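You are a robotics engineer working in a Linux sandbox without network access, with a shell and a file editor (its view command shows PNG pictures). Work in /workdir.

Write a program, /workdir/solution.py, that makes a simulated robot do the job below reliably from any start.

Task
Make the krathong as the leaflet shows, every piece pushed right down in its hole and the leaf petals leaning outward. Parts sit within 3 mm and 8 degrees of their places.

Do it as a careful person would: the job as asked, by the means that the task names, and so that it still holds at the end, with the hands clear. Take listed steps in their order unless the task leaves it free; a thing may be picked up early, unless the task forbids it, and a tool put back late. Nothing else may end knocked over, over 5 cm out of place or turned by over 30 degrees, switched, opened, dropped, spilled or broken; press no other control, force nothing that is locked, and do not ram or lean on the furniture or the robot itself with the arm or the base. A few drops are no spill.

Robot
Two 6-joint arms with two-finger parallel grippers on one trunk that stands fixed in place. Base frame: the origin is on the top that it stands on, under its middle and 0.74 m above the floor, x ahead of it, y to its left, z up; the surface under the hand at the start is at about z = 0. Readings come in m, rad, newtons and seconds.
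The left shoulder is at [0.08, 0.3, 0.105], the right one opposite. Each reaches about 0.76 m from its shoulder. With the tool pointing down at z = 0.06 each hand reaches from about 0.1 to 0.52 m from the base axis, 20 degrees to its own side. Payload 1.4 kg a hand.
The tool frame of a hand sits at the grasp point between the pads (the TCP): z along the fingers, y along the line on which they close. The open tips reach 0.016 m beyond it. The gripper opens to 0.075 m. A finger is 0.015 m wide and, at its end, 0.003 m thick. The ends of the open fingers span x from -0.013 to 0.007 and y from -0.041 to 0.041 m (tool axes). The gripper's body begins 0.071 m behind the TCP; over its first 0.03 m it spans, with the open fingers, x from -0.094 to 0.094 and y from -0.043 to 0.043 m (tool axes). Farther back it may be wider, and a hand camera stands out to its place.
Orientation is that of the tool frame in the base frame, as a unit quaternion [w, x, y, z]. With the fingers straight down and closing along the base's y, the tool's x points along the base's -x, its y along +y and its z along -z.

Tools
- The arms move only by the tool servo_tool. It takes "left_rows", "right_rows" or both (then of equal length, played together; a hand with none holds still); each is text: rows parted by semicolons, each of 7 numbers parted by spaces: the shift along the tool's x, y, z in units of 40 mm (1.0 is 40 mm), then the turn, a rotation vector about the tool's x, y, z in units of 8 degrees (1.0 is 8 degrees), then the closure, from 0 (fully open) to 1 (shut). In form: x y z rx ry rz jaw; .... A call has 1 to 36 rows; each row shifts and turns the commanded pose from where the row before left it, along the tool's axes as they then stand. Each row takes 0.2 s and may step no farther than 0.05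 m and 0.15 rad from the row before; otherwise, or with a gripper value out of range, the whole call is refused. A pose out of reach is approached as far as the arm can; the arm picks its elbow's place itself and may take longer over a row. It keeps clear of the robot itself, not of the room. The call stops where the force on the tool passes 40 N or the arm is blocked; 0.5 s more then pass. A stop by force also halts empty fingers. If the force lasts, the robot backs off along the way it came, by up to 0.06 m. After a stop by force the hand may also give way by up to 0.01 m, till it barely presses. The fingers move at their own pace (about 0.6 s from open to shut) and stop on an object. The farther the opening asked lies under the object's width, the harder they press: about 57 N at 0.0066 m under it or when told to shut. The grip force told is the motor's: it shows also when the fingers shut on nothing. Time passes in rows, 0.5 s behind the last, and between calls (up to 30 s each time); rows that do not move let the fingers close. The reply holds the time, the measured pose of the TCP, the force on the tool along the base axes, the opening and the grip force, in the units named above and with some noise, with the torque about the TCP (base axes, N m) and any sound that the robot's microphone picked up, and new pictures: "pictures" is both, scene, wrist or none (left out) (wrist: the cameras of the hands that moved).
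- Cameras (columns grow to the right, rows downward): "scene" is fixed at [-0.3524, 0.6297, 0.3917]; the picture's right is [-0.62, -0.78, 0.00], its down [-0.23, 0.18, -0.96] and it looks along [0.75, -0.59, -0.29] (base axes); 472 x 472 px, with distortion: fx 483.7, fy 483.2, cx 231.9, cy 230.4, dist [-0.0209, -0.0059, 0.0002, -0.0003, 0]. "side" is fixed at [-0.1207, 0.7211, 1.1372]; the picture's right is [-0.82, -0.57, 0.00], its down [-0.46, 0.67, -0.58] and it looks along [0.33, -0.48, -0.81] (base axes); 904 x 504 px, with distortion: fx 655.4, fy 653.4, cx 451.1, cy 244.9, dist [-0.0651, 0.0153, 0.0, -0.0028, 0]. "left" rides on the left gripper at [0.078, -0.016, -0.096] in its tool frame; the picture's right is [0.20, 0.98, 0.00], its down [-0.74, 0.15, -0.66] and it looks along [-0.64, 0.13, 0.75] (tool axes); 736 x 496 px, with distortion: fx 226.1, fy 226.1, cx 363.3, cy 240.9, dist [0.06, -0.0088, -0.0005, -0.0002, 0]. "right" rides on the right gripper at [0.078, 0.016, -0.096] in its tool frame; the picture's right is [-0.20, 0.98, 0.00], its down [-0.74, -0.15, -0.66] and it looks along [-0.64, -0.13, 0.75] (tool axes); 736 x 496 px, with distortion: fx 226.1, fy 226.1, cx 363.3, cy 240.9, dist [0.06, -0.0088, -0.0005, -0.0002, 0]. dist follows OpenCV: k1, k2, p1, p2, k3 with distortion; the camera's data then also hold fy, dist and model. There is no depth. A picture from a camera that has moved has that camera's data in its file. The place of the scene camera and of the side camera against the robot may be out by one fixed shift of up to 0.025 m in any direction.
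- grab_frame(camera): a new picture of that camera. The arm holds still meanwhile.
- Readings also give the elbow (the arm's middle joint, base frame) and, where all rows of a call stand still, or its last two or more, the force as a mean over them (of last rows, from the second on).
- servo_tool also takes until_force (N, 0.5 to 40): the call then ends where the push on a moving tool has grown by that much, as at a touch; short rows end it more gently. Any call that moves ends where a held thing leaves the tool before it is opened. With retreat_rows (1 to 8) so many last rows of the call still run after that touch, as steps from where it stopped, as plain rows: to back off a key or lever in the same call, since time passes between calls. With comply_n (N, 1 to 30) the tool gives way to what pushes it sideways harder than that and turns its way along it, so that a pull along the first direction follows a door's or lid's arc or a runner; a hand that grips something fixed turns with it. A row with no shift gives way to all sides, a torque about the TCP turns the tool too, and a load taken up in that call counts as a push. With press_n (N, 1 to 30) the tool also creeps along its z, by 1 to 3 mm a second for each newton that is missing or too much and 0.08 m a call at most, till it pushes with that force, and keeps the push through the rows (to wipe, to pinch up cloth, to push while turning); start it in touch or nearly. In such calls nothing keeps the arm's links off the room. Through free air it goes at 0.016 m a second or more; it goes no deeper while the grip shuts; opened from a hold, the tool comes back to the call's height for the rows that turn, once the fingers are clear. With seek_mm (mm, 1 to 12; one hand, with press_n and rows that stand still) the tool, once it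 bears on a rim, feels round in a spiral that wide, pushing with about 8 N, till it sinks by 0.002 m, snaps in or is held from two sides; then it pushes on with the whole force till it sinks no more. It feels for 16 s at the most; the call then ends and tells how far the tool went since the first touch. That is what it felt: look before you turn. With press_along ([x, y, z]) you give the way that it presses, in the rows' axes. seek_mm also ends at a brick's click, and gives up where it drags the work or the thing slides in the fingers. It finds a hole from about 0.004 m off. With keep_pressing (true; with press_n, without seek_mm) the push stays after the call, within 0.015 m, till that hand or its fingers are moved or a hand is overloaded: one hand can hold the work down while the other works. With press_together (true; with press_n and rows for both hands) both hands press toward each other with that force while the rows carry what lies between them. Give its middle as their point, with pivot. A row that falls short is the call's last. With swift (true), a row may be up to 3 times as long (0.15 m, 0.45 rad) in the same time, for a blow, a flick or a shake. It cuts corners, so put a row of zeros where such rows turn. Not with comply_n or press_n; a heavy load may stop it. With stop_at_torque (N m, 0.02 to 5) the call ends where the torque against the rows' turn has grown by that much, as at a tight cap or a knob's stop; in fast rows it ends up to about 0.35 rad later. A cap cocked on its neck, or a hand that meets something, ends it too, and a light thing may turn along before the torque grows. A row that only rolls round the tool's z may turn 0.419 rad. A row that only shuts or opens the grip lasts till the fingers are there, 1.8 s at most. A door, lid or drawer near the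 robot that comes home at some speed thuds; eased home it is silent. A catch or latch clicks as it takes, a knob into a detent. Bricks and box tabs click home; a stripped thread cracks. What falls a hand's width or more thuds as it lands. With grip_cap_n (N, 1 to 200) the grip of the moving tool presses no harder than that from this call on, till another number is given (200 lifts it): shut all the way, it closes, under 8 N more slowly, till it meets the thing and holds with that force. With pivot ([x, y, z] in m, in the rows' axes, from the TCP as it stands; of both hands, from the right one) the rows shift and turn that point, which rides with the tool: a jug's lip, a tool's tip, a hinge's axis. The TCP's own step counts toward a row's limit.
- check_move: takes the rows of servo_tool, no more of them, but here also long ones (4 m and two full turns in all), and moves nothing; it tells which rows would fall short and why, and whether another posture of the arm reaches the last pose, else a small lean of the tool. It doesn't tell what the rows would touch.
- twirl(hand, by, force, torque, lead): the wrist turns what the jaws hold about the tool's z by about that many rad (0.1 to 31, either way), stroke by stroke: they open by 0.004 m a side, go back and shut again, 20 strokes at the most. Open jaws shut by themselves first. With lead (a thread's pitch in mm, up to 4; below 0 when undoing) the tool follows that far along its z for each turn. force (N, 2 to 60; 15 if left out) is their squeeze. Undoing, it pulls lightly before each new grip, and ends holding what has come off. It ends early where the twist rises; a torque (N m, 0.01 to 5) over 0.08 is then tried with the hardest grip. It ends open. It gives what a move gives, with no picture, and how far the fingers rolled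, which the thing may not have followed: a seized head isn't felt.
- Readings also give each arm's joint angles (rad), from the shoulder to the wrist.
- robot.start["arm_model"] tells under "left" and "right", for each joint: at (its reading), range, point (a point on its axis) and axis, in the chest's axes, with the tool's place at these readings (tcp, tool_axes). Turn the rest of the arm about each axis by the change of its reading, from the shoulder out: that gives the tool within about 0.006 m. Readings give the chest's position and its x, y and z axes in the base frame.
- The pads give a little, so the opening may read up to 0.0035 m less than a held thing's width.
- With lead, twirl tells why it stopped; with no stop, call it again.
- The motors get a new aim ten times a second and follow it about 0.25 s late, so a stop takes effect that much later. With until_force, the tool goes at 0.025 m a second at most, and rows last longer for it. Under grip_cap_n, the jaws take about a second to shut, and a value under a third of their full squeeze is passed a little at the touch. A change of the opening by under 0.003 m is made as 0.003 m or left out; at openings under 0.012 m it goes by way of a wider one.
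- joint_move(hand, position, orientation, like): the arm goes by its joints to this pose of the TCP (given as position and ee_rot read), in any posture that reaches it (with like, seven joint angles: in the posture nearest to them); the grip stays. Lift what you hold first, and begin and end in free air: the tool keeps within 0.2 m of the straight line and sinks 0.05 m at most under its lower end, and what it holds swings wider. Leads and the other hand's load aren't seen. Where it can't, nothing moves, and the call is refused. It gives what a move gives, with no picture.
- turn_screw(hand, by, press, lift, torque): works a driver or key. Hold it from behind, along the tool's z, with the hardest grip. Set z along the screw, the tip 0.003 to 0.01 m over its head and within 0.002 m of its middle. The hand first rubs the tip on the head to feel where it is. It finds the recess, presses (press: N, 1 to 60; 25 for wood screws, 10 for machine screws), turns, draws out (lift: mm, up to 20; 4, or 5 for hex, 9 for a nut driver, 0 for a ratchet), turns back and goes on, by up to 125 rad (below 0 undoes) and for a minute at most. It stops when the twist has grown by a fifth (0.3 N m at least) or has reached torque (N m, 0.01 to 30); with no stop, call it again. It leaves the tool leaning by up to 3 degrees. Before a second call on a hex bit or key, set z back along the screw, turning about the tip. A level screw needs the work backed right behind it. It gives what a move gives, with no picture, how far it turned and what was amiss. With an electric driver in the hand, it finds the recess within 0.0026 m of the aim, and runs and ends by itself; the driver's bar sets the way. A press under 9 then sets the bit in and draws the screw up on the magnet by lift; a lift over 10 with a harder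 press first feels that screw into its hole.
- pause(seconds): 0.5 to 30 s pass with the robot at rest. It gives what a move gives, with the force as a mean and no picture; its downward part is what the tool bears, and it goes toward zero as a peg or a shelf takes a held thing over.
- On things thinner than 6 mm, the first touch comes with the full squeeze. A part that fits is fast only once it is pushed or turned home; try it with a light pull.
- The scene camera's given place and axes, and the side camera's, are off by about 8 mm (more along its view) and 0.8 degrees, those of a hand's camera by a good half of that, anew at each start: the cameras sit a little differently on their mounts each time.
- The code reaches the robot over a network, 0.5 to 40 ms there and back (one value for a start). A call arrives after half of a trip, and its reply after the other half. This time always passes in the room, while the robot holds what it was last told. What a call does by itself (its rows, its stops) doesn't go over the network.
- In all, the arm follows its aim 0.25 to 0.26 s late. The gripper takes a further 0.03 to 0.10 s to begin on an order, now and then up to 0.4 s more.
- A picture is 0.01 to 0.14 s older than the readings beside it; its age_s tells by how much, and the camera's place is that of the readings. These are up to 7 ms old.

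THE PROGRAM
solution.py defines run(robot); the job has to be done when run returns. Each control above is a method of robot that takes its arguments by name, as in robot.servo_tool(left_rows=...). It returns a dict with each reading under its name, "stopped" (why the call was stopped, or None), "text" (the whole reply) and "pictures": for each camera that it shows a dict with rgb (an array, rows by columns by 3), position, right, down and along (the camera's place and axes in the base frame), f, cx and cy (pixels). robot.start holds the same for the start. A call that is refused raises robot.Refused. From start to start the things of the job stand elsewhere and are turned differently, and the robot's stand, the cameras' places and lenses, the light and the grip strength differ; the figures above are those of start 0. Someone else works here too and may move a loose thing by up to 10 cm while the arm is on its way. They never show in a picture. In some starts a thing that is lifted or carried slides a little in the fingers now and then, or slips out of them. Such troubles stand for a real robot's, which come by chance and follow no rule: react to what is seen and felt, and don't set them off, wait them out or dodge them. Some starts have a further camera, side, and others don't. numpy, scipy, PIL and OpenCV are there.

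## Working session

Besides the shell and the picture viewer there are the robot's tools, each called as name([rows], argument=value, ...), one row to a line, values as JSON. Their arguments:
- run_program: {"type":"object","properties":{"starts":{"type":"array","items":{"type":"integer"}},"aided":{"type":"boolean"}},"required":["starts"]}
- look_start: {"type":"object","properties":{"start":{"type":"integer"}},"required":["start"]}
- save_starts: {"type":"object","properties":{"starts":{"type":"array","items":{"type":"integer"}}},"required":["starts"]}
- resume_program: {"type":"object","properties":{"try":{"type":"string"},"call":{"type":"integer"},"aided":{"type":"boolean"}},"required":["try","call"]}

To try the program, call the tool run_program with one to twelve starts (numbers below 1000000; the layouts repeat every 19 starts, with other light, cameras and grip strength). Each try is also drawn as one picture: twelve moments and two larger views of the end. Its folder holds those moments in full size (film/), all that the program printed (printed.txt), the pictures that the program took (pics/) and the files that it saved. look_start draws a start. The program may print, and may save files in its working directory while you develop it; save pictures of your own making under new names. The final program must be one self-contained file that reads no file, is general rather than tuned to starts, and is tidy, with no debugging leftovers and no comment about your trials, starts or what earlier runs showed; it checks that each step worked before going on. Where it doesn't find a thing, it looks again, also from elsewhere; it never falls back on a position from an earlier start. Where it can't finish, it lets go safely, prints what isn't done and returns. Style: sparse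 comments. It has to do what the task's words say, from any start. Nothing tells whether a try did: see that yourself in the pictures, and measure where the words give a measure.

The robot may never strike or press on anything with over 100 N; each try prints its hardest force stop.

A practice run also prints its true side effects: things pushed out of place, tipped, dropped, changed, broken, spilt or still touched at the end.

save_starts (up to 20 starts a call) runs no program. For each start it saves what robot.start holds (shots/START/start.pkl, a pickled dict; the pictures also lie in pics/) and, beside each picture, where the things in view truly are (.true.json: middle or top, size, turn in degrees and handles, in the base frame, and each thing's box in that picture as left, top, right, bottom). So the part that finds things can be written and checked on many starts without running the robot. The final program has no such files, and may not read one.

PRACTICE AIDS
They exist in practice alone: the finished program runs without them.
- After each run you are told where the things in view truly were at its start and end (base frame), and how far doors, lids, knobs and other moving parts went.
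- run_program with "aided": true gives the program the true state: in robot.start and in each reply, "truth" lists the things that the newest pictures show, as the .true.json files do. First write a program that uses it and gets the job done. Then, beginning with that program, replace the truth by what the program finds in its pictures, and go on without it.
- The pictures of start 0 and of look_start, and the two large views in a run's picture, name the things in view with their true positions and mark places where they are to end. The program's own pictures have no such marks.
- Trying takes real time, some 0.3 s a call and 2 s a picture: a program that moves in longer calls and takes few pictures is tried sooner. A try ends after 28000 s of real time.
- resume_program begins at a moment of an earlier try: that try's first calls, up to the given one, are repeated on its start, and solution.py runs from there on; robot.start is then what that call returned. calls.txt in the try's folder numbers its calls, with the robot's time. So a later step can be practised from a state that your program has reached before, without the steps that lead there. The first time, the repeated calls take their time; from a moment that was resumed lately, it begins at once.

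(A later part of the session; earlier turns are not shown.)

```bash
cd /workdir && cat prog/b_fit.py prog/c_model.py
```

```text
# ---------------------------------------------------------------- shapes

BEVELS = unit([v for v in itertools.product((-1, 0, 1), repeat=3) if any(v)])


class Solid:
    """A convex body."""

    def __init__(self, points, colour=None):
        hull = ConvexHull(points)
        eq = hull.equations
        self.colour, self.points = colour, hull.points[hull.vertices]
        self.planes = eq[np.unique(np.round(eq, 5), axis=0, return_index=True)[1]]
        self.bounds = np.vstack([self.planes, np.c_[BEVELS, -(self.points @ BEVELS.T).max(0)]])
        self.centre = (self.points.min(0) + self.points.max(0)) / 2
        self.radius = norm(self.points - self.centre).max()
        self.edges = [(*hull.points[np.delete(hull.simplices[i], k)], eq[i, :3], eq[j, :3])
                      for i, near in enumerate(hull.neighbors) for k, j in enumerate(near)
                      if i < j and eq[i, :3] @ eq[j, :3] < 0.9995]

    def distance(self, P):
        return (self.bounds[:, :3] @ P.T + self.bounds[:, 3:]).max(0)

    def crossed(self, eye, P, grow=0.0):
        """Whether the solid lies on the way from the eye to each point."""
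        d = P - eye
        t = np.clip(d @ (self.centre - eye) / (d * d).sum(1), 0, 1)
        hit = norm(eye + t[:, None] * d - self.centre) < self.radius + grow
        if hit.any():
            a = self.planes[:, :3] @ eye + self.planes[:, 3] - grow
            b = d[hit] @ self.planes[:, :3].T
            t = -a / np.where(np.abs(b) < 1e-12, 1e-12, b)
            hit[hit] = np.where(b < 0, t, 0).max(1).clip(0) < np.where(b >= 0, t, 1).min(1).clip(None, 1)
        return hit


def box(low, high):
    return np.array(list(itertools.product(*zip(low, high))), float)


def ring(radius, z=0.0, n=16):
    return radius * polar(2 * np.pi * np.arange(n) / n) + z * EZ


def lathe(profile, n=16):
    return np.vstack([ring(r, z, n) for r, z in profile])


class Shape:
    """Coloured solids, and marks: polygons on their faces, counter-clockwise about the face's normal."""

    def __init__(self, solids, marks=(), step=2.5 * MM):
        self.solids = solids
        self.points = np.vstack([solid.points for solid in solids])
        self.hull = Solid(box(self.points.min(0), self.points.max(0)))
        rows, colours, owner = [], [], []
        for solid in solids:
            for a, b, n1, n2 in solid.edges if solid.colour else ():
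                for p in along(a, b, min(step, solid.radius / 7)):
                    rows.append([p, unit(b - a), n1, n2, n1 + n2])
                    colours.append(solid.colour)
                    owner.append(-1)
        for k, (corners, normal, colour) in enumerate(marks):
            for a, b in zip(corners, np.roll(corners, -1, 0)):
                for p in along(a, b, step):
                    rows.append([p, unit(b - a), normal, -normal, np.cross(b - a, normal)])
                    colours.append(colour)
                    owner.append(k)
        self.rows, self.colours, self.owner = np.array(rows).reshape(-1, 5, 3), np.array(colours), np.array(owner)

    def distance(self, P):
        return np.min([solid.distance(P) for solid in self.solids], 0)

    def crossed(self, eye, P, grow=0.0):
        hit = self.hull.crossed(eye, P, grow)
        if hit.any():
            hit[hit] = np.any([solid.crossed(eye, P[hit], grow) for solid in self.solids], 0)
        return hit

    def outline(self, eye):
        """Points of the contour seen from the eye, with its direction, its outer side and its colour."""
        P, tangent, n1, n2, out = self.rows.transpose(1, 0, 2)
        ray = unit(eye - P)
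        f1, f2 = (ray * n1).sum(1), (ray * n2).sum(1)
        k = np.flatnonzero(np.where(self.owner < 0, f1 * f2 < 0, f1 > 0.3))
        side = unit(np.cross(tangent[k], ray[k]))
        side *= np.sign((side * out[k]).sum(1))[:, None]
        free = ~self.crossed(eye, P[k] + np.where(self.owner[k, None] >= 0, 3 * MM * ray[k], 0.3 * MM * side))
        for solid in self.solids:
            same = self.colours[k] == solid.colour
            if same.any():
                free[same] &= ~solid.crossed(eye, (P[k] + 0.8 * MM * side - 0.1 * ray[k])[same])
        k = k[free]
        return P[k], tangent[k], side[free], self.colours[k]


class Node:
    """A pose under estimation, with what is known of it beforehand. Without a spread it is fixed."""

    def __init__(self, T, spread=None, parent=None):
        self.parent, self.cover = parent, np.zeros((6, 6))
        self.reset(T, spread)

    def reset(self, T, spread=None):
        self.T, self.prior, self.info = T, T, None
        if spread is not None:
            sigma = np.concatenate([np.broadcast_to(s, 3) for s in spread])
            A = np.kron(np.eye(2), T[:3, :3])
            self.info = A.T @ np.diag(sigma ** -2.0) @ A

    def loosen(self, spread):
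        """Takes the last fit as what is known, less sure by the spread."""
        self.reset(self.T, spread)
        self.info = np.linalg.inv(np.linalg.inv(self.info) + self.cover)

    def line(self):
        return [self] + (self.parent.line() if self.parent else [])

    def world(self):
        return self.parent.world() @ self.T if self.parent else self.T


class Thing:
    """A shape at a place."""

    def __init__(self, shape, T=np.eye(4), spread=None, parent=None):
        self.shape, self.node = shape, Node(T, spread, parent)

    @property
    def T(self):
        return self.node.world()

    def distance(self, P):
        return self.shape.distance(apply(inv(self.T), P))

    def crossed(self, eye, P, grow=0.0):
        back = inv(self.T)
        return self.shape.crossed(apply(back, eye), apply(back, P), grow)


# ---------------------------------------------------------------- pictures, and fitting shapes to them

def camera_pose(picture):
    return pose(frame(picture['along'], picture['right']), picture['position'])


class Lens:
    def __init__(self, picture):
        self.f = np.array([picture['f'], picture.get('fy', picture['f'])], float)
        self.c = np.array([picture['cx'], picture['cy']]) - 0.5
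        self.dist = np.array(picture.get('dist', np.zeros(5)), float)
        self.K = np.array([[self.f[0], 0, self.c[0]], [0, self.f[1], self.c[1]], [0, 0, 1]])
        self.size = np.array(picture['rgb'].shape[1::-1])

    def project(self, P):
        z = np.maximum(P[..., 2], MM)
        x, y = P[..., 0] / z, P[..., 1] / z
        k1, k2, p1, p2, k3 = self.dist
        r2 = np.minimum(x * x + y * y, 4.5)
        k = 1 + r2 * (k1 + r2 * (k2 + r2 * k3))
        u = x * k + 2 * p1 * x * y + p2 * (r2 + 2 * x * x)
        v = y * k + 2 * p2 * x * y + p1 * (r2 + 2 * y * y)
        return np.stack([u, v], -1) * self.f + self.c

    def rays(self, uv):
        uv = np.asarray(uv, float)
        if not uv.size:
            return np.zeros((0, 3))
        stop = (cv2.TERM_CRITERIA_COUNT, 20, 0)
        xy = cv2.undistortPointsIter(uv.reshape(-1, 1, 2), self.K, self.dist, None, None, stop).reshape(uv.shape)
        return unit(np.concatenate([xy, np.ones_like(xy[..., :1])], -1))

    def covers(self, P, margin=3):
        uv = self.project(P)
        return (P[..., 2] > 0.02) & np.all((uv >= margin) & (uv <= self.size - 1 - margin), -1)


def sample(image, uv):
    flat = np.clip(uv, -99, 4000).astype(np.float32).reshape(-1, 2)
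    grid = np.zeros((len(flat) // 1000 * 1000 + 1000, 2), np.float32)
    grid[:len(flat)] = flat
    out = cv2.remap(image, grid.reshape(-1, 1000, 2), None, cv2.INTER_LINEAR)
    return out.reshape((-1,) + image.shape[2:])[:len(flat)].reshape(uv.shape[:-1] + image.shape[2:])


TINTS = ['plain', 'hidden', 'green', 'orange', 'purple', 'yellow', 'red', 'white']


class View:
    """A picture from a hand's camera, with the pose of that hand and what was in the way."""

    def __init__(self, arm, rgb, others=()):
        self.arm, self.rgb, self.others = arm, rgb, list(others)
        self.q, self.width = arm.q, arm.width
        self.renew()

    def renew(self, T=None, spread=(1.5 * MM, 0.25 * DEG)):
        self.node = Node(self.arm.tool(self.q) if T is None else T, spread)
        self.mount = self.arm.mount()
        self.blockers = [Thing(gripper(self.width), parent=self.node)] + self.others

    def camera(self):
        return self.node.world() @ self.mount

    def eye(self):
        return self.camera()[:3, 3]

    def pixel(self, P):
        return self.arm.lens.project(apply(inv(self.camera()), P))

    def colour(self, uv):
        return sample(self.rgb, uv) * self.arm.gains

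    def tints(self):
        """For each pixel, which of TINTS it shows."""
        red, green, blue = np.moveaxis(cv2.GaussianBlur(self.rgb * self.arm.gains, (0, 0), 0.7) + 4, -1, 0)
        u, v = np.log(green / red), np.log(blue / red)
        rows, columns = np.mgrid[2:len(red):4, 2:len(red[0]):4]
        rays = self.ray(np.c_[columns.ravel(), rows.ravel()])
        free = self.sees(self.eye() + rays * np.minimum(self.eye()[2] / np.maximum(-rays[:, 2:], 1e-3), 0.6), grow=3 * MM)
        hidden = cv2.resize(np.uint8(~free).reshape(rows.shape), red.shape[::-1], interpolation=cv2.INTER_NEAREST) > 0
        tests = [hidden, (u > 0.06) & (v < 0.05), (v < -1.15) & (u < 0.17 * v - 0.16), (u < -0.35) & (v > u + 0.25),
                 v < -1.2, (u < -0.45) & (v > u - 0.33), (v > -0.22) & (red > 70)]
        return np.uint8(np.select(tests, range(1, len(TINTS))))

    def unclaimed(self):
        return self.tints

    def claim(self, things):
        """Leaves only the tints that these things don't explain."""
        self.unclaimed = self.tints.copy()
        for thing in things:
            for solid in thing.shape.solids:
                local = apply(inv(self.camera()) @ thing.T, solid.points)
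                if self.arm.lens.covers(local, -40).all():
                    corners = cv2.convexHull(np.int32(np.rint(self.arm.lens.project(local))))
                    cv2.fillConvexPoly(self.unclaimed, corners, TINTS.index('hidden'))
                    cv2.polylines(self.unclaimed, [corners], True, TINTS.index('hidden'), 2)

    def tint_at(self, P):
        local = apply(np.float32(inv(self.camera())), np.float32(P))
        uv = np.rint(self.arm.lens.project(local)).astype(int)
        inside = (local[:, 2] > 0.02) & np.all((uv >= 0) & (uv < self.arm.lens.size), 1)
        return np.where(inside, self.unclaimed[uv[:, 1] * inside, uv[:, 0] * inside], TINTS.index('hidden'))

    def ray(self, uv):
        return self.arm.lens.rays(uv) @ self.camera()[:3, :3].T

    def sees(self, P, things=(), grow=MM):
        seen, eye = self.arm.lens.covers(apply(inv(self.camera()), P)), self.eye()
        for thing in itertools.chain(self.blockers, things):
            if seen.any():
                seen[seen] = ~thing.crossed(eye, P[seen], grow)
        return seen


# Mixes of red, green and blue that are higher inside a thing of this colour than around it,
# and the least step across its edge as a part of the brightness. A crease may step either way.
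CUES = {'dark': ((-0.5, -0.5, 0), 0.10), 'light': ((0.5, 0.6, -0.4), 0.08), 'green': ((-1, 1.08, -0.22), 0.06),
        'white': ((-0.3, 0, 1), 0.08), 'orange': ((0.35, 0, -1), 0.08), 'purple': ((0.2, -1, 0.6), 0.08),
        'yellow': ((0.35, 0.35, -1), 0.08), 'red': ((0.75, -1, 0.2), 0.05), 'tan': ((0.3, -0.4, -0.5), 0.06),
        'pale': ((-0.75, 1, 0), 0.05), 'crease': ((0.2, 0.6, 0.2), 0.05)}

# A blossom's outline is ragged, so its points count for little.
BLOSSOMS, BLOSSOM_TRUST = ('orange', 'purple'), 0.1


def find_edges(view, uv, normal, colours, reach):
    """The shift along each normal to the likeliest edge, and a weight for it."""
    s = np.arange(-reach - 2.5, reach + 2.75, 0.5)
    line = uv[:, None] + s[:, None] * normal[:, None]
    side = 0.6 * normal[:, None, ::-1] * [1, -1]
    profile = (view.colour(line + side) + view.colour(line - side)) / 2
    mix = np.array([CUES[c][0] for c in colours])
    least = np.array([CUES[c][1] for c in colours])
    level = ndimage.maximum_filter1d(profile[..., :2].mean(-1), 9, axis=1) + 12
    fall = -7 * ndimage.gaussian_filter1d(np.einsum('nsc,nc->ns', profile, mix), 1.3, axis=1, order=1)
    fall = np.where((colours == 'crease')[:, None], np.abs(fall), fall)
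    strength = fall / level / least[:, None]
    peak = (fall >= np.roll(fall, 1, 1)) & (fall >= np.roll(fall, -1, 1)) & (np.abs(s) <= reach + 0.5)
    merit = np.where(peak, np.sqrt(strength.clip(0)) * np.exp(-0.5 * (s / reach) ** 2), 0)
    i, k = np.arange(len(uv)), np.argmax(merit, 1).clip(1, len(s) - 2)
    a, b, c = fall[i, k - 1], fall[i, k], fall[i, k + 1]
    shift = s[k] + 0.25 * (a - c) / np.minimum(a - 2 * b + c, -1e-6)
    return shift.clip(-reach - 1, reach + 1), np.where(peak[i, k], (strength[i, k] - 0.8).clip(0, 1), 0)


def match(view, thing, others, reach):
    """Pairs the thing's contour with edges in the picture."""
    T = thing.T
    P, tangent, side, colours = thing.shape.outline(apply(inv(T), view.eye()))
    k = view.sees(apply(T, P), [other for other in others if other is not thing])
    if not k.any():
        return None
    P, tangent, side, colours = P[k], tangent[k], side[k], colours[k]
    uv = view.pixel(apply(T, P))
    normal = unit(view.pixel(apply(T, P + 1e-4 * tangent)) - uv)[:, ::-1] * [1, -1]
    normal *= np.sign(((view.pixel(apply(T, P + 1e-4 * side)) - uv) * normal).sum(1))[:, None]
    shift, weight = find_edges(view, uv, normal, colours, reach + ('orange' in colours))
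    return SimpleNamespace(view=view, thing=thing, P=P, normal=normal, goal=(uv * normal).sum(1) + shift,
                           weight=weight, miss=shift, colours=colours, rough=1 + (colours == 'orange'),
                           trust=np.where(np.isin(colours, BLOSSOMS), BLOSSOM_TRUST, 1))


def agreement(matches, thing, colours=None, view=None, within=1.2):
    """The part of a thing's contour that lies on an edge, and how many of its points were in sight."""
    hits = [(m.weight * (np.abs(m.miss) < within * m.rough))[np.isin(m.colours, colours or m.colours)]
            for m in matches if m.thing is thing and view in (None, m.view)]
    hits = np.concatenate(hits + [[]])
    return hits.sum() / max(len(hits), 1), len(hits)


def fit(views, things, others=(), reaches=(8, 5, 3, 2, 2), fixed=()):
    """Moves the free nodes till the things' contours lie on the pictures' edges."""
    nodes = {n: None for item in [*views, *things] for n in item.node.line() if n.info is not None and n not in fixed}
    slot = {n: slice(6 * k, 6 * k + 6) for k, n in enumerate(nodes)}
    for reach in reaches:
        matches = [m for m in (match(view, thing, others, reach) for view in views for thing in things) if m]
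        for scale in (0.8, 0.45, 0.3):
            H, g = np.zeros((6 * len(nodes),) * 2), np.zeros(6 * len(nodes))
            for m in matches:
                W = apply(m.thing.T, m.P)
                at = (m.view.pixel(W + 1e-5 * np.eye(4, 3)[:, None]) * m.normal).sum(-1)
                slope, m.miss = (at[:3] - at[3]).T / 1e-5, m.goal - at[3]
                J = np.zeros((len(W), len(g)))
                for sign, line in ((1, m.thing.node.line()), (-1, m.view.node.line())):
                    for n in line:
                        if n in slot:
                            T = n.world()
                            local = slope @ T[:3, :3]
                            J[:, slot[n]] += sign * np.hstack([local, np.cross(apply(inv(T), W), local)])
                w = m.trust * m.weight / (1 + (m.miss / (scale * reach * m.rough)) ** 2) ** 2 / (0.3 * reach * m.rough) ** 2
                H += J.T @ (J * w[:, None])
                g += J.T @ (w * m.miss)
            for n in nodes:
                H[slot[n], slot[n]] += n.info
                g[slot[n]] -= n.info @ untwist(inv(n.prior) @ n.T)
            step = np.linalg.solve(H, g)
            for n in nodes:
                n.T = n.T @ twist(step[slot[n]])
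    cover = np.linalg.inv(H)
    for n in nodes:
        n.cover = cover[slot[n], slot[n]]
    return matches


# ---------------------------------------------------------------- the gripper and the things of the job

# Cuts through a finger: z, x of its back, and y of its inner and outer face beyond half the opening.
FINGER = MM * np.array([[16, -4, 0, 3], [13, -8, 0, 3.5], [1, -17, 0.5, 5.5], [-8, -24, 1, 7.5], [-20, -33, 1.6, 11],
                        [-38, -53, 2.6, 17], [-54, -82, 3.5, 24], [-61, -94, 4, 24], [-70, -94, 4, 24]])
FINGER_FRONT = 6.5 * MM


@functools.lru_cache(None)
def gripper_at(half):
    solids = [Solid(box((-0.094, -0.045, -0.085), (0.005, 0.045, -0.07)))]
    for s in (-1, 1):
        for cuts in (FINGER[:4], FINGER[3:6], FINGER[5:]):
            solids.append(Solid([[x, s * (half + y), z] for z, back, *faces in cuts
                                 for x in (back, FINGER_FRONT) for y in faces]))
    return Shape(solids)


def gripper(width):
    return gripper_at(round(width / 2, 4))


def finger_balls():
    balls, z = [], FINGER[0, 0] - 1.6 * MM
    while z > FINGER[-1, 0]:
        back, inner, outer = (np.interp(-z, -FINGER[:, 0], FINGER[:, k]) for k in (1, 2, 3))
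        r = (outer - inner) / 2
        xs = np.linspace(back + r, FINGER_FRONT - r, int((FINGER_FRONT - back - 2 * r) / (1.5 * r + MM)) + 2)
        balls += [[x, inner + r, z, r + 0.05 * max(0, 5 * MM - z)] for x in xs]
        z -= 1.4 * r + 0.7 * MM
    return np.array(balls)


FINGER_BALLS = finger_balls()
BODY_BALLS = MM * np.array([[x, y, -79, 13] for x in range(-86, 0, 16) for y in range(-36, 37, 18)]
                           + [[-44, 0, z, 35] for z in range(-112, -180, -22)]
                           + [[x, -x / 5, -118, 10] for x in range(-5, 70, 12)] + [[88, -18, -110, 24]])


def hand_balls(hand, width, load=None):
    """Balls that fill a hand and its load, for one opening or many."""
    fixed = np.vstack([BODY_BALLS * [1, SIDE[hand], 1, 1]] + ([] if load is None else [load]))
    finger = FINGER_BALLS + np.multiply.outer(width, [[0, 0.5, 0, 0]])
    return np.concatenate([finger, finger * [1, -1, 1, 1], np.broadcast_to(fixed, np.shape(width) + fixed.shape)], -2)


BASE_TOP, BASE_RADIUS, BASE_COLOUR = 40 * MM, 92 * MM, (150, 148, 112)


def circle_of(kind, radius, count, start=0.0):
    angles = start + 2 * np.pi * np.arange(count) / count
    return [(kind, pose(turn(EZ, a - np.pi / 2), radius * polar(a))) for a in angles]


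# A hole's frame lies in the base's top, with its y pointing outward.
HOLES = (circle_of('marigold', 49 * MM, 3, np.pi / 3) + circle_of('amaranth', 54 * MM, 3)
         + circle_of('petal', 81 * MM, 9) + circle_of('candle', 0, 1) + circle_of('incense', 27 * MM, 3))
MOUTHS = {'marigold': ring(3.5 * MM, n=10), 'amaranth': ring(2.85 * MM, n=8), 'candle': ring(6.25 * MM),
          'incense': ring(2.15 * MM, n=8),
          'petal': MM * np.array([[10.25, -2.35, 0], [10.25, 2.35, 0], [-10.25, 2.35, 0], [-10.25, -2.35, 0]])}


@functools.lru_cache(None)
def base_shape(filled=()):
    marks = [(apply(T, MOUTHS[kind]), EZ, 'dark') for k, (kind, T) in enumerate(HOLES) if k not in filled]
    return Shape([Solid(lathe([(BASE_RADIUS, -BASE_TOP), (BASE_RADIUS, 0)], 36))], marks)


def mirrored(half):
    half = np.array(half, float)
    return np.vstack([half, half[::-1] * [-1, 1, 1]])


# A piece's frame is that of its hole when it is right down. Parts are given in mm.
PETAL_LAYERS = [[(17, 3.4, 0.7), (16.9, 5, 12.3), (1.3, 15.8, 49.3)], [(9.5, 4.6, 0.8), (9.3, 6.6, 12.5), (0.5, 12.2, 30.3)],
                [(17.5, -3.7, 0.5), (16.5, 0.5, 25.4)], [(9.9, -4.7, 0.7), (8.8, -2, 17.3)]]
PARTS = {
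    'petal': [('green', box((-10, -1.5, -16.4), (10, 1.5, 1))),
              ('green', mirrored([(23.2, -2.3, 0), (23.2, 2.3, 0), (23.4, 1, 27.5), (23.4, 4.9, 27.5),
                                  (2.3, 16.1, 64.2), (2.3, 18.3, 64.2)])),
              ('white', lathe([(2, -3.2), (3.6, -0.7), (2.9, 1.6), (0.4, 4.1)], 8) + [0, 19.1, 67.4])],
    'marigold': [('green', lathe([(3.1, -16), (3.1, 2)], 10)), ('green', lathe([(5.2, 0.3), (7.8, 5)], 10)),
                 ('orange', lathe([(7, 5), (16.6, 9.5), (18.8, 14.2), (17, 21.5), (9.8, 26.8), (3, 28.7)], 14))],
    'amaranth': [('green', lathe([(2.55, -16.2), (2.55, 2)], 10)), ('green', lathe([(2.55, -1.5), (6.2, 3.6)], 10)),
                 ('purple', lathe([(5.3, 2.3), (12.2, 9.1), (13.1, 13.6), (10.9, 20.3), (6.2, 25.8)], 12))],
    'candle': [('yellow', lathe([(6.4, -17), (6.4, 72.4)], 14)), ('white', lathe([(1, 72.4), (1, 81)], 6))],
    'incense': [('red', lathe([(1.9, -17), (1.9, 7.7)], 8)), ('tan', lathe([(1.8, 7.7), (1.8, 105.4)], 8))]}


@functools.lru_cache(None)
def piece_shape(kind, squash=1.0):
    """A piece, narrowed along its x as in a grip."""
    scale, marks = MM * np.array([squash, 1, 1]), []
    for k, layer in enumerate(PETAL_LAYERS if kind == 'petal' else ()):
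        corners = mirrored(layer)[::-1 if k < 2 else 1] * scale
        marks.append((corners, unit(np.cross(corners, np.roll(corners, -1, 0)).sum(0)), 'light'))
    return Shape([Solid(points * scale, colour) for colour, points in PARTS[kind]], marks)


BOARD, RACK_TOP = MM * np.array([137, 150, 8.5]), 28.5 * MM
# A rack's bars: place, length, the kind of each hole, and the holes' spacing.
RACKS = {'left': [(x * MM, 250 * MM, ['petal'] * 3, 85 * MM) for x in (-85, 0, 85)],
         'right': [(-85 * MM, 230 * MM, ['marigold'] * 3, 80 * MM), (0, 230 * MM, ['amaranth'] * 3, 80 * MM),
                   (85 * MM, 250 * MM, ['incense'] * 3 + ['candle'], 60 * MM)]}


def rack_holes(side):
    return [(kind, pose(turn(EZ, -np.pi / 2), (x, (k - (len(kinds) - 1) / 2) * spacing, RACK_TOP)))
            for x, _, kinds, spacing in RACKS[side] for k, kind in enumerate(kinds)]


@functools.lru_cache(None)
def rack_shape(side):
    tops = [np.array([[1, 1, 0], [-1, 1, 0], [-1, -1, 0], [1, -1, 0]]) * [13 * MM, length / 2, 0] + [x, 0, RACK_TOP]
            for x, length, _, _ in RACKS[side]]
    solids = [Solid(box(-BOARD * [1, 1, 0], BOARD), 'pale')] + [Solid(np.vstack([top, top * [1, 1, 0]])) for top in tops]
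    marks = [(top, EZ, 'light') for top in tops] + [(apply(T, MOUTHS[kind]), EZ, 'dark') for kind, T in rack_holes(side)]
    return Shape(solids, marks, 7 * MM)


class Holder(Thing):
    """The base or a rack."""

    def __init__(self, shape, holes, T, spread=None):
        super().__init__(shape, T, spread)
        self.holes = holes


def block(low, high, T=np.eye(4)):
    return Thing(Shape([Solid(box(low, high))]), T)


# The trunk's pole and foot, and the arms' plates and feet.
STAND = [Thing(Shape([Solid(lathe([(r, 0), (r, top)], 8) - 0.03 * EX)])) for r, top in ((0.025, 1), (0.055, 0.07))]
STAND += [block((0.025, y - half, -0.01), (0.095, y + half, top))
          for y in (-0.3, 0.3) for half, top in ((0.1, 0.004), (0.035, 0.06))]
```

```bash
cd /workdir && ./mk.sh dev/full.py && cat dev/full.py dev/devlib.py tmp/x1.py && cat tmp/hd.py
```

```text
v31045447
from devlib import *
from core import *
class Dev(Tracer, Job):
    def look_around(self):
        super().look_around(); self.checkpoint('mapped %s' % {k: self.missing(k) for k in COUNTS}); dump(self)
def run(robot):
    S = begin(Dev, robot)
    try: S.make()
    except Exception: traceback.print_exc()
    S.checkpoint('end'); pickle.dump(S.robot.log, open('calls.pkl', 'wb'))
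"""Practice-only helpers: plain dumps of what the program saw."""
import pickle, time, traceback, cv2, numpy as np
import core as C
np.set_printoptions(precision=2, suppress=True, linewidth=170)
def png(rgb): return cv2.imencode('.png', np.ascontiguousarray(rgb), [cv2.IMWRITE_PNG_COMPRESSION, 1])[1]
def plain_start(start):
    s = dict(start); s['pictures'] = {h: dict(start['pictures'][h]) for h in ('left', 'right')}
    return s
class Recorder:
    """Mixin: notes every picture with both arms' readings."""
    def look(self, arm, *a):
        view = super().look(arm, *a)
        view.note = dict(hand=arm.hand, q={a.hand: a.q for a in self.arms}, width={a.hand: a.width for a in self.arms})
        if not getattr(self, 'mapped', False): self.__dict__.setdefault('shots', []).append(dict(view.note, png=png(view.rgb)))
        return view
def state(S):
    """The map as plain data."""
    return dict(start=plain_start(S.robot.start), error={a.hand: a.error for a in S.arms}, gains={a.hand: a.gains for a in S.arms},
                mount={a.hand: a.given_mount for a in S.arms},
                base=S.base.T if S.base else None, racks=[r.T for r in S.racks], backdrop=[(b.shape.points, b.T) for b in S.backdrop],
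                loose=[(p.kind, p.T, p.quality, p.upright) for p in S.loose], seated={k: (p.kind, p.node.T) for k, p in S.seated.items()},
                held={a.hand: a.held and (a.held.kind, a.held.node.T) for a in S.arms},
                q={a.hand: a.q for a in S.arms}, aim={a.hand: a.aim for a in S.arms}, asked={a.hand: a.asked for a in S.arms},
                extra={k: getattr(S, k) for k in getattr(S, 'KEEP', ())}, lag={a.hand: (a.drift, a.lead) for a in S.arms})
def set_state(S, d):
    for a in S.arms:
        a.error, a.gains, a.given_mount = d['error'][a.hand], d['gains'][a.hand], d['mount'][a.hand]
        a.q, a.aim, a.asked = d['q'][a.hand], d['aim'][a.hand], d['asked'][a.hand]
        if d['lag'][a.hand] is not None: a.drift, a.lead = d['lag'][a.hand]
    S.base = C.Holder(C.base_shape(tuple(sorted(d['seated']))), C.HOLES, d['base']); S.unseen = []
    S.racks = [C.Holder(C.rack_shape(s), C.rack_holes(s), T) for s, T in zip(C.SIDE, d['racks'])]
    S.backdrop = [C.Thing(C.Shape([C.Solid(P)]), T) for P, T in d['backdrop']]; S.loose = []; S.backdrop[0] = C.post(d['backdrop'][0][0][:, 1].min())
    for kind, T, quality, upright in d['loose']:
        S.loose.append(C.Piece(kind, T)); S.loose[-1].quality, S.loose[-1].upright = quality, upright
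    for k, (kind, T) in d['seated'].items():
        S.seated[k] = C.Piece(kind, T); S.seated[k].node.parent = S.base.node
    for p in S.loose: p.node.cover = np.diag(np.repeat([5e-4, .02], 3) ** 2)
    for k, v in d['extra'].items(): setattr(S, k, v)
def dump(S, name='map.pkl'):
    pickle.dump(dict(state(S), shots=S.shots, surveyed=len(S.views)), open(name, 'wb')); S.mapped = True; S.shots = []
def replay(S, s):
    for a in S.arms: a.q, a.width = s['q'][a.hand], s['width'][a.hand]
    a = getattr(S, s['hand']); o = S.other(a)
    return C.View(a, cv2.imdecode(s['png'], 1), a.blockers(3) + o.blockers())
def restore(path, cls=None, views=True):
    d = pickle.load(open(path, 'rb'))
    class R: start = d['start']
    S = (cls or C.Scout)(R()); set_state(S, d); S.shots = d['shots']
    if views:
        V = [replay(S, s) for s in d['shots']]; S.views, S.later = V[:d['surveyed']], V[d['surveyed']:]
    for a in S.arms: a.q, a.width = d['q'][a.hand], d['asked'][a.hand]
    return S
class Logged:
    """Wraps the robot: keeps every reply, prints the stops."""
    def __init__(self, robot):
        self.robot, self.start, self.Refused, self.log = robot, robot.start, robot.Refused, []
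    def __getattr__(self, name):
        def call(**k):
            r = getattr(self.robot, name)(**k)
            self.log.append((name, k, {a: b for a, b in r.items() if a not in ('pictures', 'text')}))
            why = r.get('stopped') or next((v for a, v in r.items() if 'out of reach' in a), None)
            if name == 'joint_move': print('  call', len(self.log), 'joint_move', k['hand'])
            if why and name == 'servo_tool':
                h = 'left' if 'left_rows' in k else 'right'
                print('  call', len(self.log), h, str(why)[:90], np.delete(r[h + '_joint angles'], 2), np.round(r[h + '_ft_force']))
            return r
        return call
def crop(view, things, t, half=.05, n=240, gamma=.7, others=None):
    Cm = view.camera(); d = np.asarray(t) - Cm[:3, 3]; R = C.frame(d, np.cross(d, C.EZ + [1e-3, 0, 0])); g = np.linspace(-half, half, n); X_, Y_ = np.meshgrid(g, g)
    W = np.asarray(t) + X_[..., None] * R[:, 0] + Y_[..., None] * R[:, 1]
    im = cv2.remap(np.ascontiguousarray((view.rgb * view.arm.gains)[..., ::-1]).astype(np.float32), view.pixel(W).astype(np.float32), None, cv2.INTER_CUBIC)
    im = (255 * (im.clip(0, 255) / 255.) ** gamma).astype(np.uint8); ff = C.norm(d) * (n - 1) / 2 / half
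    for tg in things:
        m = C.match(view, tg, others or things, 2)
        if m is None: continue
        p = (C.apply(tg.T, m.P) - Cm[:3, 3]) @ R; uv = p[:, :2] / p[:, 2:] * ff + (n - 1) / 2
        for u, w, e in zip(uv, m.weight, m.miss):
            if np.abs(u).max() < 3000: cv2.circle(im, (int(round(u[0] * 16)), int(round(u[1] * 16))), 12, (255, 255, 0) if w > .3 and abs(e) < 1.2 else (0, 0, 255), -1, cv2.LINE_AA, 4)
    return im
def six(T): x = C.untwist(T); return '[%.1f %.1f %.1f|%.1f %.1f %.1f]' % (*x[:3] * 1e3, *np.degrees(x[3:]))
class Tracer(Recorder):
    """Mixin: a log of the steps in log.txt, crops of every fit in fits/, and a state to resume from at each step."""
    base_calls = 0
    def calls(self): return self.base_calls + len(self.robot.log)
    def say(self, *a):
        with open('log.txt', 'a') as f: print('%d' % self.calls(), *a, file=f)
    def checkpoint(self, what):
        import os; os.makedirs('states', exist_ok=True)
        if self.robot.log and self.robot.log[-1][0] != 'servo_tool': self.grip(self.left, self.left.asked)
        pickle.dump(dict(state(self), calls=self.calls()), open('states/%04d.pkl' % self.calls(), 'wb')); self.say('==', what, '(%.0f s)' % (time.time() - self.t0))
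    quiet = False
    def fix(self, arms, pieces, holders=()):
        before = [p.node.T for p in pieces]; seen = super().fix(arms, pieces, holders)
        seen.drawn = [*holders, *(self.seated.values() if self.base in holders else ()), *pieces]
        if pieces and not self.quiet: self.note(seen, pieces[0], before[0])
        return seen
    def gone(self, matches, holder):
        out = super().gone(matches, holder); a = C.agreement(matches, holder, ['dark', 'light']); self.share = 'sh%.2f/%d' % a
        if holder is self.base and self.seated:
            b = np.array([C.agreement(matches, p, ['green', 'yellow']) for p in self.seated.values()]); self.share += ',%.2f/%d' % (b[:, 0] @ b[:, 1] / max(b[:, 1].sum(), 1), b[:, 1].sum())
        if out: self.say('  gone', self.holders().index(holder), self.share)
        return out
    share = ''
    def note(self, seen, p, before):
        import os; os.makedirs('fits', exist_ok=True)
        at = C.apply(p.T, [0, 0, .015 if p.kind != 'incense' else .03])
        for v in seen.views:
            im = crop(v, seen.drawn, at, .055 if p.kind == 'petal' else .045, others=seen.others); cv2.putText(im, '%d%s q%.2f' % (self.calls(), v.arm.hand[0], p.quality), (2, 12), 0, .45, (255, 255, 255))
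            cv2.imwrite('fits/%04d%s.jpg' % (self.calls(), v.arm.hand[0]), im, [cv2.IMWRITE_JPEG_QUALITY, 92])
        k = getattr(self, 'target', None); holder = [a for a in self.arms if a.held is p]
        self.say('  fix', p.kind[:3], 'q%.2f' % p.quality, 'moved', six(C.inv(before) @ p.node.T), 'dr', *['%.1f' % (1e3 * C.norm(v.node.T[:3, 3] - v.node.prior[:3, 3])) for v in seen.views],
                 *(['hole', '%.1f|%.1f' % tuple(np.multiply(C.off_place(p.kind, C.inv(self.hole(k)) @ p.T), [1e3, 1 / C.DEG])), 'tip', np.round(1e3 * C.apply(C.inv(self.hole(k)) @ p.T, C.TIP), 1), 's%.2f' % (1e3 * C.tip_doubt(p)[0])] if k is not None else []),
                 *['w%.1f f%.1f l%d' % (a.width * 1e3, a.squeeze, C.lean(p.node.T) / C.DEG) for a in holder], self.share); self.share = ''
    def pick(self, plan):
        self.checkpoint('pick %s %s tilt %d by %s  lean %d risk %.1f cost %.1f' % (plan.piece.kind, plan.piece.centre.round(3), np.degrees(np.arccos(plan.piece.T[2, 2].clip(-1, 1))), plan.arm.hand,
                        C.lean(C.inv(plan.G)) / C.DEG, plan.risk, plan.cost))
        return super().pick(plan)
    def close(self, arm, *a):
        n = len(self.robot.log); ok = super().close(arm, *a)
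        self.say('  closed', a[0].kind, ok, *['%s%.1f/%.1f' % (c[0][0], c[2][arm.hand + '_grip_width'] * 1e3, c[2][arm.hand + '_gripper_force']) for c in self.robot.log[n:]]); return ok
    def attempted(self, step, *a):
        def wrapped(*a):
            try: return step(*a)
            except C.Setback as why:
                tb = traceback.extract_tb(why.__traceback__); self.say('!! SETBACK', why, '<', ' '.join(f.name for f in tb[1:] if 'devlib' not in f.filename)); raise
            except Exception:
                self.say('!!!! BUG', traceback.format_exc()[-600:].replace('\n', ' | ')); raise C.Setback('bug')
        import io, contextlib
        with contextlib.redirect_stdout(io.StringIO()) as out: ok = super().attempted(wrapped, *a)
        for line in out.getvalue().split('\n'):
            if line.startswith('  call'): self.say(line)
        return ok
    def look_closer(self, spot, *a, **k):
        super().look_closer(spot, *a, **k); self.say('  closer', spot.round(3), a, [(p.kind[:3], '%.2f' % p.quality, int(np.degrees(np.arccos(p.T[2, 2].clip(-1, 1))))) for p in self.loose if C.norm((p.centre - spot)[:2]) < .13])
    def look_again(self, *a):
        self.checkpoint('look again'); super().look_again(*a); self.say('  missing', {k: self.missing(k) for k in C.COUNTS})
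    def seat(self, piece, k):
        super().seat(piece, k); self.say('++ SEATED', k, piece.kind)
    def suspects(self, views, holes, unseen):
        out = super().suspects(views, holes, unseen)
        for k in holes:
            p = self.seated[k]; m = [x for x in (C.match(v, p, self.things(), 1.5) for v in views) if x]
            self.say('  fix-seated' if k not in out else '  suspect', k, 'q%.2f n%d' % (C.quality(m, p), C.agreement(m, p)[1]), six(C.inv(C.HOLES[k][1]) @ p.node.T))
        return out
    def inspect(self, holes):
        if holes: self.checkpoint('inspect %s' % (holes if len(holes) < 5 else len(holes)))
        return super().inspect(holes)
    def shove(self, plan):
        self.checkpoint('shove %s by %s to %s cost %.1f' % (plan.piece.centre.round(3), plan.arm.hand, plan.end[:2, 3].round(3), plan.cost)); return super().shove(plan)
    def trace_base(self, views):
        T = self.base.T; super().trace_base(views); self.say('  base moved', six(C.inv(T) @ self.base.T))
    def set_in(self, arm, k, *a):
        self.checkpoint('set %s in %d by %s lean %d' % (arm.held.kind, k, arm.hand, C.lean(arm.held.node.T) / C.DEG)); self.target = k
        try: return super().set_in(arm, k, *a)
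        finally: self.target = None
    def upright(self, arm, plan):
        self.checkpoint('upright %s by %s lean %d swing %d cost %.1f at %s' % (arm.held.kind, arm.hand, C.lean(arm.held.node.T) / C.DEG, plan.swing / C.DEG, plan.cost, arm.tool(plan.q)[:3, 3].round(2)))
        super().upright(arm, plan); T = arm.held.node.T; self.say('  lean now %d hold %.1f' % (C.lean(T) / C.DEG, 1e3 * C.in_pads(C.apply(T, C.GRIPS[arm.held.kind].line)).max()))
    def lay_down(self, arm, *a):
        self.checkpoint('lay down %s by %s' % (arm.held.kind, arm.hand)); return super().lay_down(arm, *a)
    def check_hold(self, arm, *a, **k):
        before = arm.held.node.T; self.quiet = True
        try: seen = super().check_hold(arm, *a, **k)
        finally: self.quiet = False
        self.note(seen, arm.held, before); return seen
def begin(cls, robot, path=None):
    """A job on this robot, from the start or from a saved state."""
    if not path:
        S = cls(Logged(robot))
    else:
        d = pickle.load(open(path, 'rb')); now = robot.start; L = Logged(robot); L.start = d['start']; S = cls(L); set_state(S, d)
        S.base_calls = d.get('calls', 0)
        for a in S.arms:
            a.read(now); h = d['held'][a.hand]
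            if now['time_s'] < .5: a.aim, a.asked, a.drift, a.lead, S.base_calls = a.q, C.OPEN, np.eye(4), np.zeros(3), 0
            if h:
                a.held = C.Piece(h[0], h[1]); g = C.GRIPS[h[0]]; a.held.quality = .6
                a.held.shape = C.piece_shape(h[0], round(min(a.width / g.width, 1), 2) if h[0] not in C.STICKS else 1.); a.held.node.cover = np.diag(np.repeat([1e-3, .04], 3) ** 2)
    S.t0 = time.time(); S.mapped = bool(path); return S
def true_names(S):
    """Practice only: the simulator's numbering of the mapped pieces."""
    import sys; sys.path.insert(0, '/workdir/tmp'); from truth import start_truth
    soft = [p for p in S.loose if p.kind not in C.STICKS]; P = np.array([p.centre for p in soft])
    n = min(range(19), key=lambda n: C.cdist(P, [t['centre'] for t in start_truth(n)]).min(1).mean()); T = start_truth(n); names = {}
    for p in soft:
        same = [t for t in T if p.kind in t['name']]; k = C.cdist([p.centre], [t['centre'] for t in same]).argmin()
        names[p] = '%s%d@%s' % (p.kind, k + 1, np.round(same[k]['centre'][:2], 2))
    return n, names
def saved_map(robot, pattern='/workdir/runs/0*_start*/map.pkl'):
    """The newest map saved for this very start."""
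    import glob
    for p in sorted(glob.glob(pattern))[::-1]:
        try: s = pickle.load(open(p, 'rb'))['start']
        except Exception: continue
        a, b = s['pictures']['left'], robot.start['pictures']['left']
        if np.abs(cv2.blur(a['rgb'], (9, 9)).astype(float) - cv2.blur(b['rgb'], (9, 9))).mean() < 1.5 and p.split('/')[-2][:3] >= '035': return p
    raise SystemExit('no map of this start')
from hd import *
import warnings;warnings.simplefilter('ignore')
S=load(9,Planner,False)
for kind,a,cases in (('petal',S.left,[(90,0),(-90,-16),(110,10),(-110,-16),(70,-20),(-70,0),(0,25),(0,-25),(135,35),(-135,-35)]),('marigold',S.right,[(60,0),(-60,0),(135,85),(-135,-85),(-90,0)]),("amaranth",S.right,[(80,0),(-80,0)]),('incense',S.right,[(90,0),(-90,0)])):
    G,c=grasps(kind);L=lean(inv(G))/DEG
    for l0,l1 in cases:
      for face in (1,-1)[:1+(kind=='petal')]:
        k=np.argmin(np.abs(L-l0)+1e3*(G[:,0,1]*face<0));T=inv(G[k]);a.held=Piece(kind,T);a.width=GRIPS[kind].width*(.87 if kind!='incense' else 1)
        a.held.shape=piece_shape(kind,.87);sw=lean(T)-l1*DEG;t0=time.time();R,P,cs=S.rate_pushes(a,sw);t1=time.time();m=S.plan_meeting(a,sw)
        e=swung(kind,T,sw);d=in_pads(apply(e,GRIPS[kind].line))
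        print(kind[:3],int(L[k]),l1,face,'n',len(R),cs[:1].round(1),'%.1f %.1f'%(t1-t0,time.time()-t1),m and ('%.1f'%m.cost,a.tool(m.q)[:3,3].round(2),a.tool(m.q)[:3,2].round(1),'pz',m.R[:,2].round(1),'px',m.R[:,0].round(1)),'hold %.1f tipz %.1f'%(d.max()*1e3,apply(inv(e),PAD)[2]*1e3))
    a.held=None
import sys,pickle,time,glob;sys.path[:0]=['/workdir/build','/workdir/tmp','/workdir/dev']
from core import *;from devlib import *;from truth import start_truth
from mont import mont
def load(n,cls=None,views=True): return restore(n if isinstance(n,str) else sorted(glob.glob(f'/workdir/runs/*_start{n}/map.pkl'))[-1],cls,views)
def ortho(views,z,x0,x1,y0,y1,step):
    X,Y=np.meshgrid(np.arange(x1,x0,-step),np.arange(y1,y0,-step),indexing='ij');P=np.stack([X,Y,0*X+z],-1).reshape(-1,3)
    st=[]
    for v in views:
        ok=v.sees(P)&(norm(P-v.eye())<.6);c=np.full((len(P),3),np.nan,np.float32);c[ok]=v.colour(v.pixel(P[ok]));st.append(c)
    import warnings;warnings.simplefilter('ignore')
    return np.nan_to_num(np.nanmedian(st,0)).reshape(X.shape+(3,)).clip(0,255).astype(np.uint8)[...,::-1].copy()
def draw(view,things,scale=1,gamma=.7,reach=2):
    im=cv2.resize((255*((view.rgb*view.arm.gains)/255.).clip(0,1)**gamma).astype(np.uint8)[...,::-1],None,fx=scale,fy=scale,interpolation=cv2.INTER_CUBIC)
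    for t in things:
        m=match(view,t,things,reach)
        if m is None: continue
        for u,w,e in zip((view.pixel(apply(t.T,m.P))+.5)*scale-.5,m.weight,m.miss): cv2.circle(im,(int(u[0]*16),int(u[1]*16)),14,(255,255,0) if w>.3 and abs(e)<1.2 else (0,0,255),-1,cv2.LINE_AA,4)
    return im
def crop(view,things,t,half=.06,n=300,gamma=.7):
    C=view.camera();d=np.asarray(t)-C[:3,3];R=frame(d,np.cross(d,EZ+[1e-3,0,0]));g=np.linspace(-half,half,n);X_,Y_=np.meshgrid(g,g)
    W=np.asarray(t)+X_[...,None]*R[:,0]+Y_[...,None]*R[:,1]
    im=cv2.remap(np.ascontiguousarray((view.rgb*view.arm.gains)[...,::-1]).astype(np.float32),view.pixel(W).astype(np.float32),None,cv2.INTER_CUBIC)
    im=(255*(im.clip(0,255)/255.)**gamma).astype(np.uint8);ff=norm(d)*(n-1)/2/half
    for tg in things:
        m=match(view,tg,things,2)
        if m is None: continue
        p=(apply(tg.T,m.P)-C[:3,3])@R;uv=p[:,:2]/p[:,2:]*ff+(n-1)/2
        for u,w,e in zip(uv,m.weight,m.miss):
            if np.abs(u).max()<3000: cv2.circle(im,(int(round(u[0]*16)),int(round(u[1]*16))),16,(255,255,0) if w>.3 and abs(e)<1.2 else (0,0,255),-1,cv2.LINE_AA,4)
    return im
def tile(ims,cols,name='/workdir/tmp/m.png'):
    ims=list(ims)
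    while len(ims)%cols: ims.append(ims[0]*0)
    cv2.imwrite(name,np.vstack([np.hstack(ims[k:k+cols]) for k in range(0,len(ims),cols)]))
def top(S,st=.002,views=None):
    im=ortho(views or S.views[::2],.008,0,.75,-.75,.7,st);px=lambda P:np.int32(np.c_[(.7-P[:,1])/st,(.75-P[:,0])/st])
    for t in S.obstacles():
        for so in t.shape.solids:
            P=apply(t.T,so.points)
            if t in S.backdrop: P=P[P[:,2]<.02] if (P[:,2]<.02).sum()>2 and abs(t.T[2,2])>.99 else P[so.points[:,2]>-.01]
            cv2.polylines(im,[cv2.convexHull(px(P))],True,(255,255,0) if getattr(t,'sure',True) else (0,0,255),1)
    return im
```

```bash
cd /workdir && cd tmp && time python x1.py
```

```text
pet 89 0 1 n 27 [0.2] 0.0 0.3 ('2.3', array([0.29, 0.18, 0.24]), array([ 0.7, -0.7, -0. ]), 'pz', array([-1. ,  0. , -0.1]), 'px', array([ 0.1, -0. , -1. ])) hold 7.2 tipz 9.9
pet 89 0 -1 n 19 [0.5] 0.0 0.2 ('2.0', array([0.41, 0.19, 0.15]), array([ 0.3, -0.9, -0.4]), 'pz', array([-0.9,  0. , -0.4]), 'px', array([-0.4,  0. ,  0.9])) hold 7.5 tipz 11.4
pet -89 -16 1 n 25 [1.3] 0.0 0.2 ('2.8', array([0.41, 0.09, 0.16]), array([ 0.2, -1. , -0.1]), 'pz', array([ 0.9,  0. , -0.4]), 'px', array([ 0.4, -0. ,  0.9])) hold 9.7 tipz 11.3
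pet -89 -16 -1 n 36 [0.4] 0.0 0.2 ('2.3', array([0.3 , 0.18, 0.16]), array([ 0.6, -0.7, -0.3]), 'pz', array([ 1. ,  0. , -0.1]), 'px', array([-0.1, -0.2, -1. ])) hold 9.6 tipz 10.2
pet 112 10 1 n 34 [0.2] 0.0 0.2 ('8.3', array([0.29, 0.28, 0.23]), array([ 0.9, -0.4, -0.1]), 'pz', array([-1.,  0.,  0.]), 'px', array([-0. ,  0.1, -1. ])) hold 8.1 tipz 6.8
pet 112 10 -1 n 20 [0.4] 0.0 0.2 ('2.3', array([0.25, 0.08, 0.22]), array([ 0.5, -0.9, -0.2]), 'pz', array([-0.9,  0. , -0.3]), 'px', array([-0.3,  0. ,  0.9])) hold 8.0 tipz 9.1
pet -112 -16 1 n 22 [1.3] 0.0 0.2 ('3.2', array([0.3 , 0.13, 0.2 ]), array([ 0.3, -0.9, -0.2]), 'pz', array([ 1. ,  0. , -0.1]), 'px', array([-0.1, -0. , -1. ])) hold 8.5 tipz 10.1
pet -112 -16 -1 n 37 [0.4] 0.0 0.3 ('4.0', array([0.37, 0.13, 0.18]), array([ 0.8, -0.6,  0.1]), 'pz', array([ 1.,  0., -0.]), 'px', array([-0. ,  0.1, -1. ])) hold 10.4 tipz 8.1
pet 67 -20 1 n 12 [0.4] 0.0 0.2 ('2.4', array([0.41, 0.15, 0.16]), array([ 0.1, -0.9, -0.3]), 'pz', array([-0.9,  0. , -0.5]), 'px', array([-0.5,  0. ,  0.9])) hold 9.0 tipz 11.7
pet 67 -20 -1 n 3 [1.5] 0.0 0.2 ('3.4', array([0.42, 0.18, 0.2 ]), array([ 0.4, -0.9, -0.3]), 'pz', array([-0.8,  0. , -0.6]), 'px', array([-0.6, -0. ,  0.8])) hold 9.3 tipz 12.8
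pet -67 0 1 n 8 [2.2] 0.0 0.2 ('3.5', array([0.21, 0.15, 0.15]), array([ 0.1, -0.9, -0.4]), 'pz', array([ 0.8,  0. , -0.6]), 'px', array([ 0.6, -0. ,  0.8])) hold 9.4 tipz 12.7
pet -67 0 -1 n 31 [0.7] 0.0 0.2 ('2.3', array([0.38, 0.12, 0.15]), array([ 0.5, -0.8, -0.3]), 'pz', array([ 1. ,  0. , -0.3]), 'px', array([-0.3, -0. , -1. ])) hold 9.6 tipz 11.8
pet 0 25 1 n 0 [] 0.0 0.0 None hold 6.8 tipz 11.2
pet 0 25 -1 n 0 [] 0.0 0.2 ('4.5', array([0.27, 0.11, 0.13]), array([ 0.2, -0.9, -0.3]), 'pz', array([ 0.6,  0. , -0.8]), 'px', array([0.8, 0. , 0.6])) hold 7.3 tipz 11.7
pet 0 -25 1 n 11 [1.] 0.0 0.2 ('2.4', array([0.46, 0.11, 0.17]), array([ 0.1, -0.8, -0.6]), 'pz', array([-0.8,  0. , -0.6]), 'px', array([-0.6,  0. ,  0.8])) hold 8.6 tipz 11.7
pet 0 -25 -1 n 3 [3.3] 0.0 0.2 ('4.9', array([0.22, 0.03, 0.15]), array([-0.4, -0.5, -0.7]), 'pz', array([-0.8,  0. , -0.6]), 'px', array([-0.6,  0. ,  0.8])) hold 9.1 tipz 11.2
pet 135 35 1 n 29 [0.] 0.0 0.2 ('2.9', array([ 0.17, -0.09,  0.17]), array([ 0.3, -0.9,  0.1]), 'pz', array([ 0.1,  0. , -1. ]), 'px', array([-1. ,  0. , -0.1])) hold 7.1 tipz 6.4
pet 135 35 -1 n 29 [0.2] 0.0 0.3 None hold 8.1 tipz 7.2
pet -135 -35 1 n 34 [0.6] 0.0 0.3 ('2.5', array([0.32, 0.09, 0.18]), array([ 0.4, -0.9, -0.1]), 'pz', array([ 1. ,  0. , -0.1]), 'px', array([-0.1, -0. , -1. ])) hold 10.0 tipz 8.8
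pet -135 -35 -1 n 28 [0.3] 0.0 0.2 ('3.4', array([0.28, 0.09, 0.17]), array([ 0.3, -0.9, -0.1]), 'pz', array([ 1. ,  0. , -0.2]), 'px', array([-0.2, -0.1, -1. ])) hold 8.8 tipz 6.4
mar 59 0 1 n 40 [0.3] 0.2 0.4 ('1.4', array([0.23, 0.11, 0.12]), array([-0. ,  0.9, -0.3]), 'pz', array([ 0.9, -0.1, -0.4]), 'px', array([ 0.1,  1. , -0.1])) hold 3.8 tipz 10.1
mar -59 0 1 n 40 [0.2] 0.3 0.5 ('1.3', array([0.26, 0.04, 0.1 ]), array([-0.6,  0.5, -0.6]), 'pz', array([-1. ,  0.1, -0.2]), 'px', array([0.1, 1. , 0.2])) hold 6.8 tipz 10.9
mar 135 85 1 n 0 [] 0.1 0.1 None hold 6.5 tipz 19.2
mar -135 -85 1 n 0 [] 0.1 0.2 None hold 6.1 tipz 19.4
mar -89 0 1 n 40 [0.3] 0.2 0.4 ('1.9', array([0.27, 0.06, 0.14]), array([-0. ,  0.9, -0.5]), 'pz', array([-0.8, -0.5, -0.4]), 'px', array([ 0.4, -0.9,  0.2])) hold 7.7 tipz 13.5
ama 82 0 1 n 14 [1.7] 0.2 0.3 ('3.0', array([0.18, 0.07, 0.12]), array([-0.1,  0.8, -0.6]), 'pz', array([ 0.9, -0.3, -0.4]), 'px', array([-0.1,  0.7, -0.7])) hold 3.9 tipz 10.0
ama -82 0 1 n 40 [0.5] 0.2 0.5 ('2.1', array([ 0.33, -0.34,  0.14]), array([ 0.5,  0.6, -0.6]), 'pz', array([-0.7,  0.6, -0.4]), 'px', array([-0.6, -0.8, -0.3])) hold 6.3 tipz 11.6
inc 89 0 1 n 25 [1.1] 0.1 0.3 ('2.1', array([0.44, 0.14, 0.11]), array([-0. ,  0.9, -0.5]), 'pz', array([ 0.8,  0.5, -0.4]), 'px', array([-0.6,  0.8, -0.3])) hold 7.0 tipz 58.5
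inc -89 0 1 n 40 [0.2] 0.2 0.4 ('1.8', array([ 0.3 , -0.27,  0.16]), array([ 0.2,  0.1, -1. ]), 'pz', array([-1. ,  0.3, -0.1]), 'px', array([ 0.3,  1. , -0. ])) hold 7.0 tipz 58.5
real	0m10.916s
user	0m19.165s
sys	0m0.875s
```

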